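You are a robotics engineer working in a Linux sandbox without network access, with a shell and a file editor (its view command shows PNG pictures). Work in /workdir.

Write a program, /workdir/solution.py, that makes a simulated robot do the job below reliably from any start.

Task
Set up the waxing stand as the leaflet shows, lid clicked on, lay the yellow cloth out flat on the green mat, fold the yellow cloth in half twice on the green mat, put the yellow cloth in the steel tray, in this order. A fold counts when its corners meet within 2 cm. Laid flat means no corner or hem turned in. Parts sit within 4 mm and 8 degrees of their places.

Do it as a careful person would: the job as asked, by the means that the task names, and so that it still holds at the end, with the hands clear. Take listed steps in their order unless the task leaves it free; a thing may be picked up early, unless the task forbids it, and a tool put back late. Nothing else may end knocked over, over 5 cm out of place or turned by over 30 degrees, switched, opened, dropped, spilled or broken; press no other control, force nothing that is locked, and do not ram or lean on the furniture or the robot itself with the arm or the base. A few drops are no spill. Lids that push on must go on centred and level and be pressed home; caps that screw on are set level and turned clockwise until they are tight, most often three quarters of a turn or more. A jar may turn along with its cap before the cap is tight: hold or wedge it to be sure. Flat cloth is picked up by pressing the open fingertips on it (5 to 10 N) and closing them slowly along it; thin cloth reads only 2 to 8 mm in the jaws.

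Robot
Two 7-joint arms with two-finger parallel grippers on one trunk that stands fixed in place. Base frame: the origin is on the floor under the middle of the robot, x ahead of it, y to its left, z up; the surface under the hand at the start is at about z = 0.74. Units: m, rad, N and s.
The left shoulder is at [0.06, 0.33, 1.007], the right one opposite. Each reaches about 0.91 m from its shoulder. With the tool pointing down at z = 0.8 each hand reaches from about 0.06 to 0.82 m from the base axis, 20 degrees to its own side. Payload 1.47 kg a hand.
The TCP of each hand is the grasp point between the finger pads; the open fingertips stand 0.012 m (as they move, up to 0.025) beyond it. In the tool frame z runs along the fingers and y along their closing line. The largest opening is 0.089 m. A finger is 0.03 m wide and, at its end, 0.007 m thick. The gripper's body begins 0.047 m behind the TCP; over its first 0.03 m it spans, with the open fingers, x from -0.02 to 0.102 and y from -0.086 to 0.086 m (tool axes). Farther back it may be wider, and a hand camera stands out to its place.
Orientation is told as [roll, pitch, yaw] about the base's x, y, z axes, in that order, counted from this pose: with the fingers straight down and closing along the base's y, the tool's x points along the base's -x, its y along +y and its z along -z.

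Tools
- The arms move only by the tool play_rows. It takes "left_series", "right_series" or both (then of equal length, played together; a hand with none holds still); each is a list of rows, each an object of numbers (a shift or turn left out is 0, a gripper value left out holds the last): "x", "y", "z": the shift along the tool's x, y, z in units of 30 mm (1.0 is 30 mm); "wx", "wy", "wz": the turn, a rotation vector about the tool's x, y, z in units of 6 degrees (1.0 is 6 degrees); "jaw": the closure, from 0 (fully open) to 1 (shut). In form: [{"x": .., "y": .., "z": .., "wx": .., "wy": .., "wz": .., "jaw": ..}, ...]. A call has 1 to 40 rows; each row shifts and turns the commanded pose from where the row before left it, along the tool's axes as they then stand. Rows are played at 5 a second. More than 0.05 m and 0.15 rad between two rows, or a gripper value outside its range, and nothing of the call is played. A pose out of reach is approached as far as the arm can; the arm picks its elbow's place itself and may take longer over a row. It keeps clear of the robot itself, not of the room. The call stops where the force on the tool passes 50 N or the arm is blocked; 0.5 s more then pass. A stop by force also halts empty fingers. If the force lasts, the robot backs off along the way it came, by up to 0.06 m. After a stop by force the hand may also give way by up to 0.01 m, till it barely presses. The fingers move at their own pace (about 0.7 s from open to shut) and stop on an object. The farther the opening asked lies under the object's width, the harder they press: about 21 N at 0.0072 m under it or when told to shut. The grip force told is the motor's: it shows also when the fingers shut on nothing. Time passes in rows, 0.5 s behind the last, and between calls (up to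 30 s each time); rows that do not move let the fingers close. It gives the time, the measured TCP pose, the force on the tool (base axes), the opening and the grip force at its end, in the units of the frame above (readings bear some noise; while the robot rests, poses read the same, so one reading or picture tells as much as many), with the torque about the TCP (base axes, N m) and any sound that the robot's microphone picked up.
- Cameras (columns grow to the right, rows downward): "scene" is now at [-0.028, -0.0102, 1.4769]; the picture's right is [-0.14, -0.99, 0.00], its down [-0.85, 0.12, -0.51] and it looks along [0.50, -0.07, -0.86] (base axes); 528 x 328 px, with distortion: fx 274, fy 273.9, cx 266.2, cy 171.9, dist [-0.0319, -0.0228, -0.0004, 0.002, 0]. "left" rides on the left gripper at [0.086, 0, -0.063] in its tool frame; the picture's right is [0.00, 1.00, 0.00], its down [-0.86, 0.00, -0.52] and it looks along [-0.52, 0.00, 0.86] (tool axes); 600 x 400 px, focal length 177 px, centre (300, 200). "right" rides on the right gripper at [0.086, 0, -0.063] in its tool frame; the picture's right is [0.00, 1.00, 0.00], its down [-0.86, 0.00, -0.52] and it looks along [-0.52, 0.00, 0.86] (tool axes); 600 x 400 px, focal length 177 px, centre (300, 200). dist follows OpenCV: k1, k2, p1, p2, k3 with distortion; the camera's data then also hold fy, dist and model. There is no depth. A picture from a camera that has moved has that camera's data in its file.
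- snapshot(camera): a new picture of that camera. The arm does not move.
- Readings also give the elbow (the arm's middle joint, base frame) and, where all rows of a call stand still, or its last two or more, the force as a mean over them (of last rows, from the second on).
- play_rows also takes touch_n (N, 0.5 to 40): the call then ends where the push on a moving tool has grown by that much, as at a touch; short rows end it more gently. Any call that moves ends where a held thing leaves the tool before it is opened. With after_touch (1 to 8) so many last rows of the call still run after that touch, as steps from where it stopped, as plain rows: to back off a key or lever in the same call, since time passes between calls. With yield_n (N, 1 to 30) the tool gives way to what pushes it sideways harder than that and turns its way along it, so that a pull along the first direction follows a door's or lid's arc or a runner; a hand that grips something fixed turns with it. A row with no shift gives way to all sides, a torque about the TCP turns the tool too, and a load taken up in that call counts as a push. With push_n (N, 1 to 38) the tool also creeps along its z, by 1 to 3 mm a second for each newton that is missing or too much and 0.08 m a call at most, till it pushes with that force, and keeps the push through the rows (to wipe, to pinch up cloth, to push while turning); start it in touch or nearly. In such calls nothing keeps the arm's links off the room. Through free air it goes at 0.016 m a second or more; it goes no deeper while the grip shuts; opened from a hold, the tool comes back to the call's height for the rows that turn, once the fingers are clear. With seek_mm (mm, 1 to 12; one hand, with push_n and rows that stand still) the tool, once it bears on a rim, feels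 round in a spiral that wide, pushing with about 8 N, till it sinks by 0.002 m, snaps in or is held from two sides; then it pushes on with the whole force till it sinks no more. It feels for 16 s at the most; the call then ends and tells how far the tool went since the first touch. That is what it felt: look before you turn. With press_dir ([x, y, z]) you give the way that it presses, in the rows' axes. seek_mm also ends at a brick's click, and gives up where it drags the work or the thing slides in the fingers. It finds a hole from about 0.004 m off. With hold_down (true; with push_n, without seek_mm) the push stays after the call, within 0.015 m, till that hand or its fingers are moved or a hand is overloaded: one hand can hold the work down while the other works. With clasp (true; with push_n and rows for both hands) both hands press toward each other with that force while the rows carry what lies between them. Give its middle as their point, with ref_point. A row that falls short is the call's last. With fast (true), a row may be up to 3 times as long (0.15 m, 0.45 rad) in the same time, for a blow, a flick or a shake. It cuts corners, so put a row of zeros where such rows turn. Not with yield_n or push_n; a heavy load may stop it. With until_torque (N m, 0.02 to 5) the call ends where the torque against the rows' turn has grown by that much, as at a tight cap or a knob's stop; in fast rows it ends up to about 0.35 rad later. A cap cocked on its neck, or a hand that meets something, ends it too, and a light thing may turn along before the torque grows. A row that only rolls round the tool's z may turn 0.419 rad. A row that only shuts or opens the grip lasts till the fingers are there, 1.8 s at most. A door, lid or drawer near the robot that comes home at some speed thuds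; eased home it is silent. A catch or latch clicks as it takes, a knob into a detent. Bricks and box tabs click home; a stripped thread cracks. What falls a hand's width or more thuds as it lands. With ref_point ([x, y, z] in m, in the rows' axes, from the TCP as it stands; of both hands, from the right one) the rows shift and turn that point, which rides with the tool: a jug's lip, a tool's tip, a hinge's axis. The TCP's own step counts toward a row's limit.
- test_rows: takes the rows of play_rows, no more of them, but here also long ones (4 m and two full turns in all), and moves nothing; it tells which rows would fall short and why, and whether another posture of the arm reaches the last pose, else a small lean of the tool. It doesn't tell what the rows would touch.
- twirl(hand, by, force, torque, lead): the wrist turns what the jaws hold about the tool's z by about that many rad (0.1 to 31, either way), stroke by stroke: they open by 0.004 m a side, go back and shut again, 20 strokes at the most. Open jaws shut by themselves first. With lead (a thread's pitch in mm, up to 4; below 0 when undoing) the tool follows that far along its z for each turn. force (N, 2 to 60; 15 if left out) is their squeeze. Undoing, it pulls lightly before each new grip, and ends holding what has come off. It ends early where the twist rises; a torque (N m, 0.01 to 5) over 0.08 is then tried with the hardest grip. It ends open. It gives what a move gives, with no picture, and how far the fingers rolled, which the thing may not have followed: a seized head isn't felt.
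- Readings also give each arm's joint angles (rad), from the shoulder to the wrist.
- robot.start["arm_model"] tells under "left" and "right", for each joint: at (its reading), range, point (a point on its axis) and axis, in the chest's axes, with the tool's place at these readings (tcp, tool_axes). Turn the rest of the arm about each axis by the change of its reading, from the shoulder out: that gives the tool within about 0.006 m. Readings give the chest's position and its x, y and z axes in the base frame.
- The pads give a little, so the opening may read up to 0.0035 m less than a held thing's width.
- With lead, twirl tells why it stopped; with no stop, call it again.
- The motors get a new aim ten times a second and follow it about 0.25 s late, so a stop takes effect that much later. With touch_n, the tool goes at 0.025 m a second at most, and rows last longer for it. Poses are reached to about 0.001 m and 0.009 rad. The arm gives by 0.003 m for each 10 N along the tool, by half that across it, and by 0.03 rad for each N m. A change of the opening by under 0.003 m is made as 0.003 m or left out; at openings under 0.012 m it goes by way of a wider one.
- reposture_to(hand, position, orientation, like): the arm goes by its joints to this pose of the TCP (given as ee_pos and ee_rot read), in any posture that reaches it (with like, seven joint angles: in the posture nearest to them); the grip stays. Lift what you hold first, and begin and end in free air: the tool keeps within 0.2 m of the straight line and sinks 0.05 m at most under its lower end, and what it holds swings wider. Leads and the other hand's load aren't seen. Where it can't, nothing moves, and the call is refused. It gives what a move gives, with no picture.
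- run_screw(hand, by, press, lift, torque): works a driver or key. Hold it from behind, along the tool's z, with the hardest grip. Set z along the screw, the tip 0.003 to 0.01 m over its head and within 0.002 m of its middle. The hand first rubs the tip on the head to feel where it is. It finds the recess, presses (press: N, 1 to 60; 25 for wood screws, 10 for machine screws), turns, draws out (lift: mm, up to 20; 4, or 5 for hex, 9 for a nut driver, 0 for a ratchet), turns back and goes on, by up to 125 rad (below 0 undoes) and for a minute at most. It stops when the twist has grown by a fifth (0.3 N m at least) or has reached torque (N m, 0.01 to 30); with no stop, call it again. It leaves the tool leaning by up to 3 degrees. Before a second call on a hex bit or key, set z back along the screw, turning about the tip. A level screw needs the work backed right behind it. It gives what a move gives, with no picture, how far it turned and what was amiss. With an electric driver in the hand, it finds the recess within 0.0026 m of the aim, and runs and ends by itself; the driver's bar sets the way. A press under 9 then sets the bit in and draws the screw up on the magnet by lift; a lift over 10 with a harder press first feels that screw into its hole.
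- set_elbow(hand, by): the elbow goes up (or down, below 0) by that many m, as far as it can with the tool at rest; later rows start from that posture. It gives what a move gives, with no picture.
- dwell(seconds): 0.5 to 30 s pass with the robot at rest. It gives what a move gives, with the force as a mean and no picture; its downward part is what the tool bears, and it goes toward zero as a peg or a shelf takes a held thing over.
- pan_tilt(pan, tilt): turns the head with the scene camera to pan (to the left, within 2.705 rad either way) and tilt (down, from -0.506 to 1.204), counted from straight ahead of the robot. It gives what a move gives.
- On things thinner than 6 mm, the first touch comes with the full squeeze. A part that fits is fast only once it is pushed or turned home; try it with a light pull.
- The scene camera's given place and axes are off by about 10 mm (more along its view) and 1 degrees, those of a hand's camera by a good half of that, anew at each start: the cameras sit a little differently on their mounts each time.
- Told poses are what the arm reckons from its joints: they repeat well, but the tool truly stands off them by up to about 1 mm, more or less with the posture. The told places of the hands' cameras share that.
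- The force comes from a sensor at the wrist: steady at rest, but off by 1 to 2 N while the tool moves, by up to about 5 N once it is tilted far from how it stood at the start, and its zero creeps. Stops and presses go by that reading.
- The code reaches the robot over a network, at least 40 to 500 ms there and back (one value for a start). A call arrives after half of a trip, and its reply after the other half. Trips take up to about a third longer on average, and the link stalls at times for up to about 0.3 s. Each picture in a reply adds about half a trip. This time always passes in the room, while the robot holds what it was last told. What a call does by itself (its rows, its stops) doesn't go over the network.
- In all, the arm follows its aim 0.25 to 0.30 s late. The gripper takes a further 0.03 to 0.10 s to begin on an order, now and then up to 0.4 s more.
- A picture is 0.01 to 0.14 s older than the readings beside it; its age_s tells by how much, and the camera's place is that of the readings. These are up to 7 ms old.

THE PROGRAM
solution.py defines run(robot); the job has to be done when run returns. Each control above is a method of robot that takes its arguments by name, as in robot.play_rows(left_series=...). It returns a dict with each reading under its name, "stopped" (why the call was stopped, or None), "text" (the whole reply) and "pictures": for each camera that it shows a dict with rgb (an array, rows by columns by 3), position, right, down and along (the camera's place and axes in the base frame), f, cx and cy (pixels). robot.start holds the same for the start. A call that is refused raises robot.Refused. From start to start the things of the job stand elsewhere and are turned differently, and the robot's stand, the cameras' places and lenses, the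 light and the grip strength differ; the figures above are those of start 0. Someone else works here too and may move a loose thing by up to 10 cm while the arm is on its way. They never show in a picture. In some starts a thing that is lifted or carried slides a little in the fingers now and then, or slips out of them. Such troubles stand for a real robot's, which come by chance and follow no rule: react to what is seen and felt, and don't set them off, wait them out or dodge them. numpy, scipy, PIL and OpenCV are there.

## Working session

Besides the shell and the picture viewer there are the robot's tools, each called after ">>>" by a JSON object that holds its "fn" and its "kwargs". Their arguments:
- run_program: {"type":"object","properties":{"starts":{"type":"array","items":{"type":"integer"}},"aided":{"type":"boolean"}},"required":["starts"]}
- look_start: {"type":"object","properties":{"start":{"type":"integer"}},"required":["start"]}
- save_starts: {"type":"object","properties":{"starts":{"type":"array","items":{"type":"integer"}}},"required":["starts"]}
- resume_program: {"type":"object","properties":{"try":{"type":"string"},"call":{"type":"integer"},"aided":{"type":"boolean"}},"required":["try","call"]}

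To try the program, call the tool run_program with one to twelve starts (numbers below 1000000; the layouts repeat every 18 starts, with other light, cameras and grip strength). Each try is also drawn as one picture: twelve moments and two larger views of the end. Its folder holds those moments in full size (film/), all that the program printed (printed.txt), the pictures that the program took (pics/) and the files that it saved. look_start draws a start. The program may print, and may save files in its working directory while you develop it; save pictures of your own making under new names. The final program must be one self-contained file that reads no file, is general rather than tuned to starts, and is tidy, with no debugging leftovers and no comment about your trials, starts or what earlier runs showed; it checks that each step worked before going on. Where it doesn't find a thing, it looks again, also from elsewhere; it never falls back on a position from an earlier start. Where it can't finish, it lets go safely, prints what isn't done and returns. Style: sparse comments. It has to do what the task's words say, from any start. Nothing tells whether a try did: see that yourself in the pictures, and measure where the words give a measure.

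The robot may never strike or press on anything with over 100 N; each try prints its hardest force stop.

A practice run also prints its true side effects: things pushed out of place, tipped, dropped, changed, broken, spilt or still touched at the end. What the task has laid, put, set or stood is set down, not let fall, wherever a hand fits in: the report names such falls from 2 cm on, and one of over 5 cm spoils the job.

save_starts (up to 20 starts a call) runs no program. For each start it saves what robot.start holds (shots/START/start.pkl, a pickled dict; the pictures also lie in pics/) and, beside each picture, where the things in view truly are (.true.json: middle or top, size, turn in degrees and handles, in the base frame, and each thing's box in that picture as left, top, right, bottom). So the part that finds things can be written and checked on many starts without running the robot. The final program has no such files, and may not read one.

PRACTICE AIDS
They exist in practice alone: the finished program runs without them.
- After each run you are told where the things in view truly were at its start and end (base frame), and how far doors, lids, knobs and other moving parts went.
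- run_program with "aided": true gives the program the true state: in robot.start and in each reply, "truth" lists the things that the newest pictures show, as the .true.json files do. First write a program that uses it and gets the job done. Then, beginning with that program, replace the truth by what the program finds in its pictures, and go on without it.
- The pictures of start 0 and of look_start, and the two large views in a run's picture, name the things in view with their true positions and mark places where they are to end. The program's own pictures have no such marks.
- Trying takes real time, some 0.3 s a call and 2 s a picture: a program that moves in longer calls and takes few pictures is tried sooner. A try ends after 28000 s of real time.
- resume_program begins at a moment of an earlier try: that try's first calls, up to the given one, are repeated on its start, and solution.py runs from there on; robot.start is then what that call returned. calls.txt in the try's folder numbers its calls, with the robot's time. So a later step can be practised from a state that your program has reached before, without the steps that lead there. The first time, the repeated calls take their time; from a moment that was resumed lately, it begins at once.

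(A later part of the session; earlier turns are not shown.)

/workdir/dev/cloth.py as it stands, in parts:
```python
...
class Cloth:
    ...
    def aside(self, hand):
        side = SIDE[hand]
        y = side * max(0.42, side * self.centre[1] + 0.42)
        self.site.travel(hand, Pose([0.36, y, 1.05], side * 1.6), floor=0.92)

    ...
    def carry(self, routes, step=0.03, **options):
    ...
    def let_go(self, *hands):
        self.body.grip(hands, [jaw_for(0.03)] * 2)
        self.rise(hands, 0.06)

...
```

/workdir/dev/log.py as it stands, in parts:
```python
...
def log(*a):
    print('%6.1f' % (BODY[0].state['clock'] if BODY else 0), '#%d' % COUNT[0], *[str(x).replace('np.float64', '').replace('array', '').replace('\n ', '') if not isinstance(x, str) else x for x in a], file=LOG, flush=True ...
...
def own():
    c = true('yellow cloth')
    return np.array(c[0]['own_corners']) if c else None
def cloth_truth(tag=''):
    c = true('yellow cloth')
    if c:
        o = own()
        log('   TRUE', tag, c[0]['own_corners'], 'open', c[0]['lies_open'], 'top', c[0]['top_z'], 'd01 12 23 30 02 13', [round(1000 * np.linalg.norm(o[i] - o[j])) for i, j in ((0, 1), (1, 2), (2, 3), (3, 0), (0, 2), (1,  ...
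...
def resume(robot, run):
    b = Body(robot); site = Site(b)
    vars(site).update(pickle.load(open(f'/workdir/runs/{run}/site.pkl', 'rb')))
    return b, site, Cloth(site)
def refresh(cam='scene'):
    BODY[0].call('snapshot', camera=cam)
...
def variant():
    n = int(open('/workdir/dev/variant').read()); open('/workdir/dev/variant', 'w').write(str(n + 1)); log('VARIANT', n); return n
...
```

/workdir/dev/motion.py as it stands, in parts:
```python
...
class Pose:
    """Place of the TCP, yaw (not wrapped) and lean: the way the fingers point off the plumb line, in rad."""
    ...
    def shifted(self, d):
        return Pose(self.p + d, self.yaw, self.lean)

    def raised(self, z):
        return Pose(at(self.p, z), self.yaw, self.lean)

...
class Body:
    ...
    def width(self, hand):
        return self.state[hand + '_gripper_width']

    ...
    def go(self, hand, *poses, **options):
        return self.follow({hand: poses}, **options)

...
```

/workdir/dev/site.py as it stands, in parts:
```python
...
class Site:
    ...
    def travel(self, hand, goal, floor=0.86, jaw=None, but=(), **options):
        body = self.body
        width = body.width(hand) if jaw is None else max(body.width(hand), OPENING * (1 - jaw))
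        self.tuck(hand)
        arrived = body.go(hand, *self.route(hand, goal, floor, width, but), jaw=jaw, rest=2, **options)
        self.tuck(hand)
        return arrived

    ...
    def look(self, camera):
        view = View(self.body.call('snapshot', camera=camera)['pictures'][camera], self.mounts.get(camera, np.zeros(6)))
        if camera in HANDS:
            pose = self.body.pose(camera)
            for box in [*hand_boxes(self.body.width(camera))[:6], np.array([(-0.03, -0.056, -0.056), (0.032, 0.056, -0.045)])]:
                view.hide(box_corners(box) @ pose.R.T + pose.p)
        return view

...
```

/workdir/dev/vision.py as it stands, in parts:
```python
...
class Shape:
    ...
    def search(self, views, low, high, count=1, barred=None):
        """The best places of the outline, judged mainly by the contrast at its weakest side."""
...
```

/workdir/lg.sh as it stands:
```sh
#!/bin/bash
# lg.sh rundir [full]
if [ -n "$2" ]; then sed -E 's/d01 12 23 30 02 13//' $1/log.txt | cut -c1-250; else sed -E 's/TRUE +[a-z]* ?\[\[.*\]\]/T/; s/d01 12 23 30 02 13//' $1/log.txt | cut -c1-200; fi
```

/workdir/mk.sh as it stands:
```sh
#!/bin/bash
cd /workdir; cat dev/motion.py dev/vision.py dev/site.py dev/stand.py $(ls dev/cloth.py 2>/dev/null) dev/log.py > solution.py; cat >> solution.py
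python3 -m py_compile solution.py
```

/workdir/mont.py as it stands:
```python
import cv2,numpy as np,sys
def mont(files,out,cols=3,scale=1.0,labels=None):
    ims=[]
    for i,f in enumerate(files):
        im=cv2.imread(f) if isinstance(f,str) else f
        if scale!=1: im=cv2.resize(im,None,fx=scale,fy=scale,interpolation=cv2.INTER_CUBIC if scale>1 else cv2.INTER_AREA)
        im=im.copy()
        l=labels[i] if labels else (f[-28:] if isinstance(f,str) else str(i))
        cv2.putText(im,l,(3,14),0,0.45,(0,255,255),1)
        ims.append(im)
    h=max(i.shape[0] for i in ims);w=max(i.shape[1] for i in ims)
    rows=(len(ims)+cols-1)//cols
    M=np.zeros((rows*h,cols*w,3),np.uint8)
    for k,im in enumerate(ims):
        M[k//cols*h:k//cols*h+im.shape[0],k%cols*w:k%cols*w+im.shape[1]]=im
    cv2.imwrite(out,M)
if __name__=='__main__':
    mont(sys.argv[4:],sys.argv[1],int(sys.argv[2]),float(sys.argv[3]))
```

View /workdir/v/a.png

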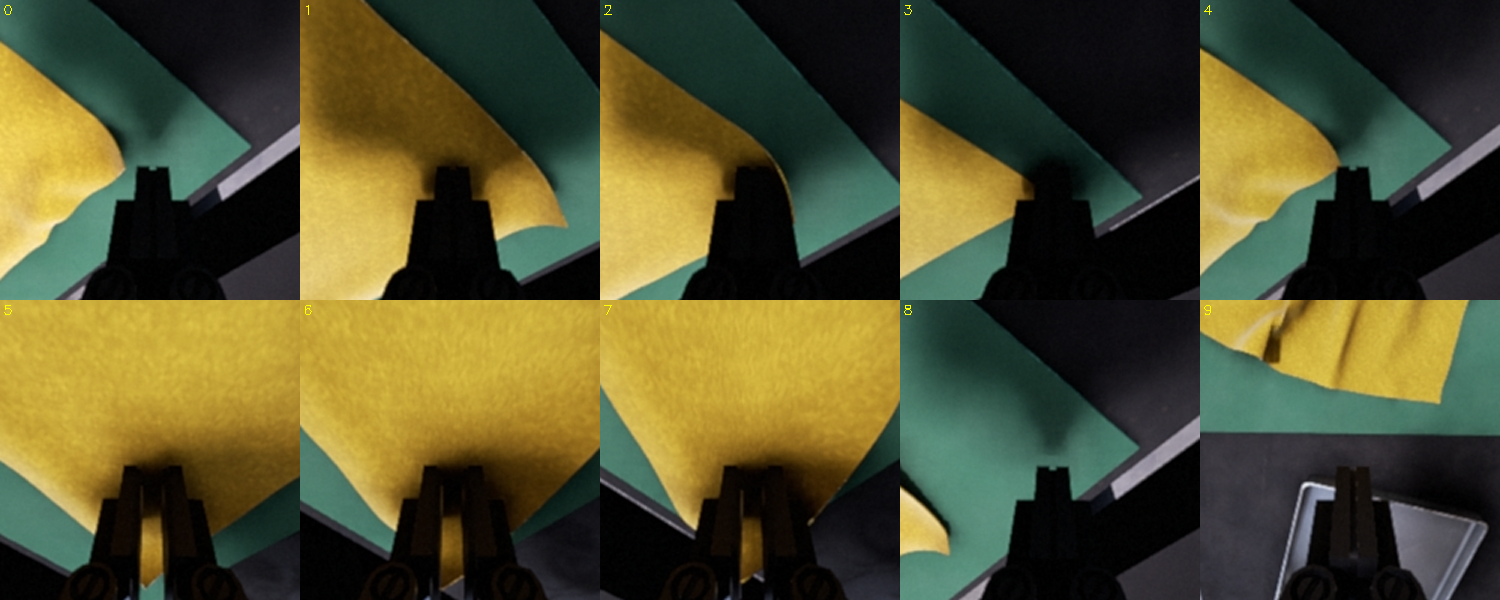

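```bash
cd /workdir && python3 - <<'E'
import glob,re,numpy as np
for d in sorted(glob.glob('runs/0*')):
    try: L=open(d+'/log.txt').read().split('\n')
    except: continue
    last=None
    for l in L:
        m=re.search(r'#(\d+).*TRUE.*(\[\[.*\]\]) open ([\d.]+)',l)
        if m and float(m[3])>=0.93:
            o=np.array(eval(m[2])); last=(m[1],o,m[3])
    if last:
        c,o,op=last; ch=np.sign(np.cross(o[1]-o[0],o[3]-o[0])[2])
        print(d[5:],c,op,'ccw' if ch>0 else 'cw',((o[:,2]-0.744)*1000).round().astype(int),[round(1000*np.linalg.norm(o[i]-o[(i+1)%4])) for i in range(4)])
E
./lg.sh runs/057_start17 1 | grep -v imbalance | sed -n 1,60p | cut -c1-190
```

```text
037_start13 39 0.94 cw [ 0 15  0  4] [302, 287, 296, 301]
044_start0 23 0.93 cw [4 0 0 6] [300, 303, 289, 311]
045_start0 23 0.96 cw [ 5 12 10  7] [279, 276, 295, 312]
048_start0 27 0.98 cw [5 0 0 7] [305, 307, 305, 308]
057_start17 138 0.96 cw [ 7  1 13  0] [314, 309, 290, 296]
057_start6 111 0.99 cw [ 1  1  2 20] [316, 313, 306, 305]
057_start8 110 0.98 cw [ 1  2  2 15] [314, 315, 309, 306]
064_start6 24 0.99 cw [1 1 2 8] [316, 313, 304, 300]
065_start6 3 0.99 cw [ 1  1  2 20] [316, 313, 306, 305]
066_start6 29 0.97 cw [ 1  1  2 12] [315, 313, 307, 306]
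067_start6 10 0.99 cw [ 1  2  2 16] [316, 316, 309, 309]
  13.8 #5 mat [ 0.6718 -0.058  -0.0076]
  62.0 #28 CHECKPOINT calibrated
  62.0 #28 [ 0.6852 -0.0543  0.0002] [0.97   0.3503 0.06  ]
  70.0 #33 heap [ 0.6642 -0.4053  0.2655] [0.663, -0.405, 0.752] [ 0.7685 -0.2843] [-0.4452 -0.8954] [ 0.7516 -0.3183] -0.001903932935459332 True
  82.6 #38 pinched [(array([ 0.7529, -0.3175,  0.7912]), array([0.01, 0.01]), 0.002)]
  83.9 #39 lifted [0.002]
  83.9 #39    TRUE  [[0.659, -0.37, 0.745], [0.662, -0.496, 0.775], [0.7, -0.416, 0.772], [0.762, -0.297, 0.741]] open 0.27 top 0.798  [130, 89, 138, 126, 67, 225]
  96.1 #45 trailed
  96.1 #45    TRUE  [[0.465, -0.237, 0.739], [0.63, -0.095, 0.746], [0.593, -0.181, 0.744], [0.605, -0.386, 0.793]] open 0.38 top 0.832  [218, 94, 211, 211, 140, 296]
 102.5 #47 tip [ 0.6277 -0.0985] [-0.0655 -0.9979]
 118.3 #52 pinched [(array([ 0.626 , -0.1459,  0.7709]), array([-0.02, -0.26]), 0.0012)]
 119.6 #53 lifted [0.0012]
 119.6 #53    TRUE  [[0.465, -0.237, 0.739], [0.645, -0.109, 0.752], [0.593, -0.181, 0.744], [0.605, -0.386, 0.793]] open 0.36 top 0.831  [221, 89, 211, 211, 140, 283]
 122.2 #54 STAGE slipped the cloth slipped out of the fingers
 124.6 #55    >> play_rows ['stopped in row 9 (left hand): the held thing left the tool; the commanded pose is now the measured one']
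 139.9 #63 heap [ 0.6642 -0.4053  0.2655] [0.663, -0.405, 0.752] [ 0.4666 -0.1263] [0.9981 0.062 ] [ 0.5046 -0.1239] 0.20439619426088695 True
 154.7 #69 pinched [(array([ 0.5062, -0.1247,  0.7698]), array([0.01, 0.  ]), 0.0076)]
 157.4 #71 lifted [0.0076]
 157.4 #71    TRUE  [[0.674, -0.167, 0.765], [0.471, -0.15, 0.779], [0.658, -0.176, 0.744], [0.737, -0.04, 0.774]] open 0.33 top 0.784  [204, 192, 160, 142, 28, 288]
 170.2 #77 trailed
 170.2 #77    TRUE  [[0.547, -0.185, 0.744], [0.551, -0.428, 0.828], [0.561, -0.159, 0.744], [0.596, -0.105, 0.748]] open 0.41 top 0.834  [257, 282, 64, 94, 30, 336]
 176.6 #79 tip [ 0.6332 -0.0982] [-0.3312 -0.9436]
 190.7 #85 pinched [(array([ 0.6196, -0.1402,  0.7721]), array([-0.11, -0.34]), 0.0012)]
 191.9 #86 lifted [0.0012]
 191.9 #86    TRUE  [[0.547, -0.186, 0.744], [0.552, -0.427, 0.828], [0.562, -0.16, 0.744], [0.594, -0.109, 0.745]] open 0.38 top 0.835  [255, 280, 60, 90, 30, 331]
 199.2 #89 hanging 0.35 room 0.152
 199.2 #89    TRUE  [[0.574, -0.065, 0.911], [0.44, -0.252, 1.033], [0.511, -0.048, 0.819], [0.511, 0.14, 1.046]] open 0.22 top 1.057  [260, 304, 295, 253, 113, 399]
 206.1 #92 laid
 206.1 #92    TRUE  [[0.724, -0.058, 0.745], [0.767, -0.261, 0.762], [0.593, -0.018, 0.75], [0.836, 0.127, 0.786]] open 0.48 top 0.793  [208, 299, 285, 220, 137, 395]
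 212.1 #96 tip [ 0.5947 -0.0178] [ 0.9777 -0.2098]
 230.4 #105 pinched [(array([ 0.6373, -0.0273,  0.7686]), array([ 0., -0.]), 0.002)]
 231.7 #106 lifted [0.002]
 231.7 #106    TRUE  [[0.724, -0.058, 0.746], [0.757, -0.257, 0.762], [0.609, -0.018, 0.772], [0.844, 0.128, 0.762]] open 0.46 top 0.78  [202, 281, 277, 222, 125, 395]
 236.9 #108 hanging 0.25 room 0.106
 236.9 #108    TRUE  [[0.836, -0.148, 0.817], [0.771, -0.183, 1.053], [0.775, 0.065, 1.069], [0.886, 0.117, 0.858]] open 0.13 top 1.094  [247, 249, 244, 273, 336, 376]
 243.0 #111 laid
 243.0 #111    TRUE  [[0.738, -0.204, 0.756], [0.446, -0.18, 0.764], [0.458, 0.065, 0.783], [0.753, 0.093, 0.766]] open 0.82 top 0.783  [293, 246, 297, 298, 389, 411]
 250.8 #116 survey 0.819 True
 250.8 #116    TRUE  [[0.737, -0.203, 0.758], [0.466, -0.192, 0.691], [0.449, 0.075, 0.76], [0.753, 0.093, 0.766]] open 0.84 top 0.766  [279, 276, 305, 297, 400, 411]
 250.8 #116 STAGE rough open 0.84 [279, 276, 305, 297, 400, 411] xy  z [14, -53, 16, 22]
 263.8 #122 pinched [(array([0.7324, 0.0598, 0.77  ]), array([ 0.09, -0.08]), 0.002), (array([ 0.7071, -0.1714,  0.7692]), array([0., 0.]), 0.0012)]
 265.1 #123 lifted [0.002, 0.0012]
 265.1 #123    TRUE  [[0.718, -0.184, 0.751], [0.461, -0.191, 0.694], [0.456, 0.089, 0.754], [0.726, 0.071, 0.743]] open 0.8 top 0.77  [263, 286, 271, 255, 378, 376]
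 272.4 #126 hanging 0.242 room 0.027
 272.4 #126    TRUE  [[0.513, -0.188, 1.073], [0.479, -0.18, 0.779], [0.385, 0.087, 0.83], [0.474, 0.076, 1.065]] open 0.15 top 1.095  [296, 288, 252, 267, 389, 384]
 278.5 #129 laid
 278.5 #129    TRUE  [[0.797, -0.186, 0.758], [0.486, -0.218, 0.745], [0.49, 0.09, 0.756], [0.768, 0.072, 0.764]] open 0.93 top 0.791  [313, 308, 279, 260, 413, 405]
 283.6 #132    TRUE down [[0.8, -0.18, 0.758], [0.498, -0.219, 0.745], [0.502, 0.09, 0.757], [0.772, 0.075, 0.744]] open 0.91 top 0.765  [305, 309, 271, 257, 402, 402]
 286.3 #133    TRUE opened [[0.807, -0.201, 0.747], [0.498, -0.219, 0.745], [0.502, 0.09, 0.757], [0.782, 0.086, 0.744]] open 0.94 top 0.76  [310, 309, 280, 288, 422, 417]
 287.6 #134    >> play_rows ['right hand out of reach, approached as far as the arm can: row 3 (row 3: the arm is stretched; short by 0.001 m and 0.0 rad)']
 292.6 #138 survey 0.964 True
 292.6 #138    TRUE  [[0.812, -0.208, 0.751], [0.498, -0.219, 0.745], [0.502, 0.09, 0.757], [0.792, 0.087, 0.744]] open 0.96 top 0.761  [314, 309, 290, 296, 430, 424]
 292.6 #138 STAGE spread open 0.96 [314, 309, 290, 296, 430, 424] xy  z [7, 1, 13, 0]
 311.5 #144 pinched [(array([0.6519, 0.0797, 0.7688]), array([-0.,  0.]), 0.002), (array([ 0.6542, -0.1983,  0.7694]), array([-0., -0.]), 0.002)]
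 312.8 #145 lifted [0.002, 0.002]
 312.8 #145    TRUE  [[0.793, -0.217, 0.749], [0.514, -0.221, 0.745], [0.51, 0.093, 0.753], [0.785, 0.089, 0.744]] open 0.9 top 0.762  [279, 314, 275, 306, 420, 412]
 318.2 #147    TRUE hang [[0.509, -0.22, 0.768], [0.494, -0.22, 0.768], [0.486, 0.089, 0.771], [0.5, 0.084, 0.776]] open 0.09 top 0.924  [15, 309, 16, 304, 310, 304]
 328.6 #154 survey 0.498 True
 328.6 #154    TRUE  [[0.548, -0.225, 0.744], [0.547, -0.223, 0.745], [0.549, 0.087, 0.761], [0.55, 0.086, 0.744]] open 0.49 top 0.761  [2, 310, 17, 311, 312, 309]
 328.6 #154 STAGE fold1 open 0.49 [2, 310, 17, 311, 312, 309] xy [2, 310, 1, 311, 312, 309] z [0, 1, 17, 0]
```

```bash
cd /workdir && cat > dev/run_x.py <<'E'
@guarded
def run(robot):
    v=variant()
    b,site,c=resume(robot,'057_start6')
    h='left'
    refresh('right'); refresh(); cloth_truth(); p=own()[3]; log(b.aim['right'].p)
    if v==0:
        c.carry({'right':[Pose([0.45,-0.1,1.0],-np.pi)]},step=0.03)
    else:
        c.let_go('left'); c.aside('left')
        c.carry({'right':[Pose([0.45,-0.1,1.0],-np.pi)]},step=0.03)
    tgt=np.array([0.45,-0.1,0.96])
    for yaw in (-np.pi,-np.pi/2-0.3,-4.4):
        c.carry({'right':[Pose([0.45,-0.1,1.0],yaw)]},step=0.03); site.look('right')
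        site.travel(h,Pose(tgt+[0,0.11,-0.06],np.pi/2,(0,-0.9)),jaw=1); site.look(h); cloth_truth()
        b.go(h,b.aim[h].shifted([0,0.1,0]))
E
./mk.sh < dev/run_x.py; echo 0 > dev/variant
```

```text
(no output)
```

>>> {"fn": "resume_program", "kwargs": {"try": "057_start6", "call": 37, "aided": true}}

```text
start 6: the program ran to its end; ended at 111 s after 18 calls; force stops 0; side effects: wax cloth is still touched; picture: runs/068_start6/film.png
truly, at the start (base frame, m): wax pot middle [0.514, 0.243, 0.769], turned 152.0 degrees; felt dauber middle [0.409, 0.48, 0.777], turned 164.0 degrees; billet rest middle [0.532, 0.176, 0.767], turned -77.0 degrees; billet rest middle [0.621, 0.212, 0.767], turned -132.0 degrees; sample billet middle [0.519, 0.385, 0.752], turned 12.0 degrees; pot lid middle [0.414, 0.307, 0.748], turned -92.0 degrees; yellow cloth middle [0.5, -0.439, 0.763], its own corners [[0.485, -0.398, 0.745], [0.424, -0.509, 0.774], [0.496, -0.462, 0.774], [0.626, -0.377, 0.741]], 28% lying open; green mat top [0.435, -0.055, 0.743], turned -90.0 degrees; wax tray top [0.471, -0.431, 0.744], turned -104.0 degrees; steel tray middle [0.471, -0.431, 0.752], turned -104.0 degrees; leaflet middle [0.794, 0.258, 0.873], turned -89.0 degrees
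truly, at the end (base frame, m): wax pot middle [0.514, 0.243, 0.769], turned 152.0 degrees; felt dauber middle [0.409, 0.48, 0.777], turned 164.0 degrees; billet rest middle [0.532, 0.176, 0.767], turned -77.0 degrees; billet rest middle [0.621, 0.212, 0.767], turned -132.0 degrees; sample billet middle [0.519, 0.385, 0.752], turned 12.0 degrees; pot lid middle [0.414, 0.307, 0.748], turned -92.0 degrees; yellow cloth middle [0.443, -0.126, 0.833], its own corners [[0.487, -0.057, 0.753], [0.409, -0.288, 0.741], [0.509, -0.069, 0.744], [0.482, -0.111, 0.943]], 26% lying open; green mat top [0.435, -0.055, 0.743], turned -90.0 degrees; wax tray top [0.471, -0.431, 0.744], turned -104.0 degrees; leaflet middle [0.794, 0.258, 0.873], turned -89.0 degrees; steel tray middle [0.471, -0.431, 0.752], turned -104.0 degrees
```

```bash
cd /workdir && ./lg.sh runs/068_start6 1; python3 - <<'E'
import glob,cv2
from mont import mont
fs=sorted(glob.glob('runs/068_start6/pics/*left.png'))[-3:]+sorted(glob.glob('runs/068_start6/pics/*right.png'))[-3:]
mont([cv2.imread(f)[0:330,120:480] for f in fs],'v/a.png',3,1.3)
E
```

```text
   0.0 #0 VARIANT 0
  84.4 #2    TRUE  [[0.485, -0.398, 0.745], [0.423, -0.509, 0.775], [0.497, -0.459, 0.773], [0.616, -0.384, 0.741]] open 0.27 top 0.798  [131, 89, 144, 132, 68, 232]
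  84.4 #2 [ 0.5913 -0.4017  0.7978]
  93.0 #7    TRUE  [[0.448, -0.071, 0.759], [0.414, -0.302, 0.741], [0.509, -0.069, 0.744], [0.47, -0.073, 0.943]] open 0.29 top 0.989  [234, 252, 203, 185, 63, 310]
 100.1 #12    TRUE  [[0.451, -0.086, 0.76], [0.414, -0.302, 0.741], [0.509, -0.069, 0.744], [0.437, -0.076, 0.94]] open 0.28 top 0.989  [220, 252, 209, 181, 63, 302]
 109.0 #17    TRUE  [[0.487, -0.057, 0.753], [0.409, -0.288, 0.741], [0.509, -0.069, 0.744], [0.482, -0.112, 0.943]] open 0.26 top 0.989  [244, 241, 205, 198, 27, 278]
```

View /workdir/v/a.png

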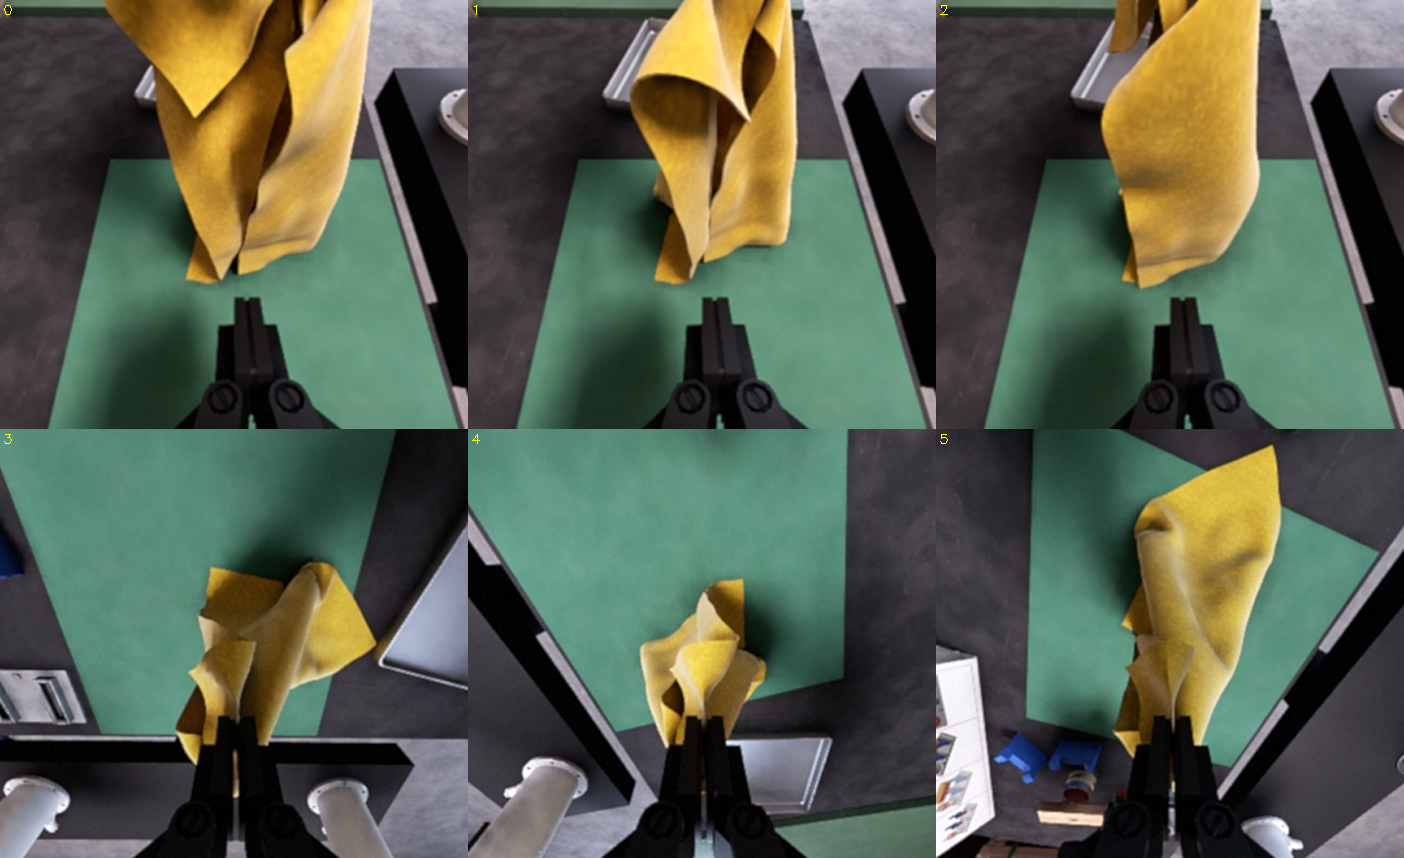

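```bash
cd /workdir && cat > dev/run_x.py <<'E'
@guarded
def run(robot):
    v=variant()
    b,site,c=resume(robot,'057_start6')
    h='left'
    refresh('right'); refresh(); cloth_truth(); p=own()[3]; log(b.aim['right'].p)
    if b.width('left')<0.01: c.let_go('left')
    c.aside('left')
    c.carry({'right':[b.aim['right'].raised(1.0),Pose([0.45,-0.1,1.0],-np.pi)]},step=0.03)
    tgt=np.array([0.45,-0.1,0.98])
    for yaw in (-np.pi,-np.pi/2-0.3):
        c.carry({'right':[Pose([0.45,-0.1,1.0],yaw)]},step=0.03)
        site.travel(h,Pose(tgt+[0,0.11,-0.04],np.pi/2,(0,-1.1)),jaw=1); site.look(h); cloth_truth()
        b.go(h,b.aim[h].shifted([0,0.1,0]))
E
./mk.sh < dev/run_x.py; echo 0 > dev/variant; sed -n 20,40p runs/057_start6/log.txt | cut -c1-260 | grep -v TRUE
```

```text
 130.8 #59 lifted [0.002]
 137.4 #62 hanging 0.317 room 0.145
 142.7 #65 laid
 143.6 #66    >> play_rows ['stopped in row 1 (left hand): the force on the tool passed its limit at 50 N (the readings are from after the stop); the commanded pose is now the measured one']
 148.1 #69 tip [ 0.3725 -0.0695] [ 0.9979 -0.0646]
 154.6 #72   imbalance [-0.48] [np.float64(5.6)]
 156.1 #73   imbalance [-0.03] [np.float64(7.2)]
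 160.5 #74 pinched [(array([ 0.4154, -0.0747,  0.7692]), array([-0., -0.]), 0.002)]
 161.8 #75 lifted [0.002]
 168.5 #79 hanging 0.205 room 0.06
 175.0 #83 laid
 182.3 #88 survey 0.812 True
 182.3 #88 STAGE rough open 0.8 [302, 305, 223, 227, 407, 321] xy  z [0, 0, 4, 2]
 194.8 #94   imbalance [ 0.02 -0.11] [np.float64(7.8), np.float64(7.1)]
```

>>> {"fn": "resume_program", "kwargs": {"try": "057_start6", "call": 65, "aided": true}}

```text
start 6: the program ran to its end; ended at 168 s after 15 calls; force stops 0; side effects: wax cloth is still touched; picture: runs/069_start6/film.png
truly, at the start (base frame, m): wax pot middle [0.514, 0.243, 0.769], turned 152.0 degrees; felt dauber middle [0.409, 0.48, 0.777], turned 164.0 degrees; billet rest middle [0.532, 0.176, 0.767], turned -77.0 degrees; billet rest middle [0.621, 0.212, 0.767], turned -132.0 degrees; sample billet middle [0.519, 0.385, 0.752], turned 12.0 degrees; pot lid middle [0.414, 0.307, 0.748], turned -92.0 degrees; yellow cloth middle [0.5, -0.439, 0.763], its own corners [[0.485, -0.398, 0.745], [0.424, -0.509, 0.774], [0.496, -0.462, 0.774], [0.626, -0.377, 0.741]], 28% lying open; green mat top [0.435, -0.055, 0.743], turned -90.0 degrees; wax tray top [0.471, -0.431, 0.744], turned -104.0 degrees; steel tray middle [0.471, -0.431, 0.752], turned -104.0 degrees; leaflet middle [0.794, 0.258, 0.873], turned -89.0 degrees
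truly, at the end (base frame, m): wax pot middle [0.514, 0.243, 0.769], turned 152.0 degrees; felt dauber middle [0.409, 0.48, 0.777], turned 164.0 degrees; billet rest middle [0.532, 0.176, 0.767], turned -77.0 degrees; sample billet middle [0.519, 0.385, 0.752], turned 12.0 degrees; pot lid middle [0.414, 0.307, 0.748], turned -92.0 degrees; yellow cloth middle [0.476, -0.108, 0.834], its own corners [[0.401, -0.184, 0.763], [0.568, 0.013, 0.744], [0.536, -0.148, 0.758], [0.449, -0.085, 0.937]], 16% lying open; green mat top [0.435, -0.055, 0.743], turned -90.0 degrees; wax tray top [0.471, -0.431, 0.744], turned -104.0 degrees; leaflet middle [0.794, 0.258, 0.873], turned -89.0 degrees; steel tray middle [0.471, -0.431, 0.752], turned -104.0 degrees
```

>>> {"fn": "resume_program", "kwargs": {"try": "057_start6", "call": 79, "aided": true}}

```text
start 6: the program ran to its end; ended at 195 s after 16 calls; force stops 1, the hardest at 50 N; side effects: wax cloth is still touched; picture: runs/070_start6/film.png
truly, at the start (base frame, m): wax pot middle [0.514, 0.243, 0.769], turned 152.0 degrees; felt dauber middle [0.409, 0.48, 0.777], turned 164.0 degrees; billet rest middle [0.532, 0.176, 0.767], turned -77.0 degrees; billet rest middle [0.621, 0.212, 0.767], turned -132.0 degrees; sample billet middle [0.519, 0.385, 0.752], turned 12.0 degrees; pot lid middle [0.414, 0.307, 0.748], turned -92.0 degrees; yellow cloth middle [0.5, -0.439, 0.763], its own corners [[0.485, -0.398, 0.745], [0.424, -0.509, 0.774], [0.496, -0.462, 0.774], [0.626, -0.377, 0.741]], 28% lying open; green mat top [0.435, -0.055, 0.743], turned -90.0 degrees; wax tray top [0.471, -0.431, 0.744], turned -104.0 degrees; steel tray middle [0.471, -0.431, 0.752], turned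 -104.0 degrees; leaflet middle [0.794, 0.258, 0.873], turned -89.0 degrees
truly, at the end (base frame, m): wax pot middle [0.514, 0.243, 0.769], turned 152.0 degrees; felt dauber middle [0.409, 0.48, 0.777], turned 164.0 degrees; billet rest middle [0.532, 0.176, 0.767], turned -77.0 degrees; sample billet middle [0.519, 0.385, 0.752], turned 12.0 degrees; pot lid middle [0.414, 0.307, 0.748], turned -92.0 degrees; yellow cloth middle [0.466, -0.137, 0.831], its own corners [[0.496, -0.062, 0.774], [0.546, -0.216, 0.744], [0.521, -0.166, 0.758], [0.451, -0.085, 0.937]], 17% lying open; green mat top [0.435, -0.055, 0.743], turned -90.0 degrees; wax tray top [0.471, -0.431, 0.744], turned -104.0 degrees; leaflet middle [0.794, 0.258, 0.873], turned -89.0 degrees; steel tray middle [0.471, -0.431, 0.752], turned -104.0 degrees
```

```bash
cd /workdir && ./lg.sh runs/069_start6 1; ./lg.sh runs/070_start6 1; python3 - <<'E'
import glob,cv2
from mont import mont
fs=[]
for r in ('069','070'): fs+=sorted(glob.glob(f'runs/{r}_start6/pics/*right.png'))[-1:]+sorted(glob.glob(f'runs/{r}_start6/pics/*left.png'))[-2:]
mont([cv2.imread(f)[0:330,120:480] for f in fs],'v/a.png',3,1.3)
E
```

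```text
   0.0 #0 VARIANT 0
 142.7 #1    elbow left -0.14 snapshot
 142.7 #2    TRUE  [[0.387, -0.071, 0.772], [0.585, 0.095, 0.787], [0.368, -0.068, 0.744], [0.571, -0.201, 0.744]] open 0.38 top 0.787  [259, 275, 243, 227, 34, 299]
 142.7 #2 [ 0.5672 -0.2228  0.784 ]
 159.4 #10    TRUE  [[0.367, -0.073, 0.761], [0.568, 0.013, 0.744], [0.414, -0.186, 0.759], [0.464, -0.093, 0.938]] open 0.19 top 0.988  [219, 252, 208, 203, 122, 244]
 166.5 #14    TRUE  [[0.401, -0.184, 0.763], [0.568, 0.013, 0.744], [0.536, -0.148, 0.758], [0.449, -0.085, 0.937]] open 0.16 top 0.988  [259, 165, 209, 206, 140, 247]
   0.0 #0 VARIANT 1
 168.5 #2    TRUE  [[0.605, 0.039, 1.073], [0.67, 0.082, 0.824], [0.652, -0.186, 0.8], [0.65, -0.168, 1.029]] open 0.1 top 1.087  [261, 270, 230, 216, 357, 324]
 168.5 #2 [ 0.6376 -0.1693  1.0932]
 185.9 #11    TRUE  [[0.507, -0.098, 0.768], [0.546, -0.216, 0.744], [0.522, -0.166, 0.758], [0.466, -0.092, 0.936]] open 0.19 top 0.989  [127, 57, 201, 173, 70, 242]
 193.1 #15    TRUE  [[0.496, -0.062, 0.774], [0.546, -0.216, 0.744], [0.521, -0.166, 0.758], [0.451, -0.085, 0.937]] open 0.17 top 0.989  [165, 58, 209, 171, 108, 252]
```

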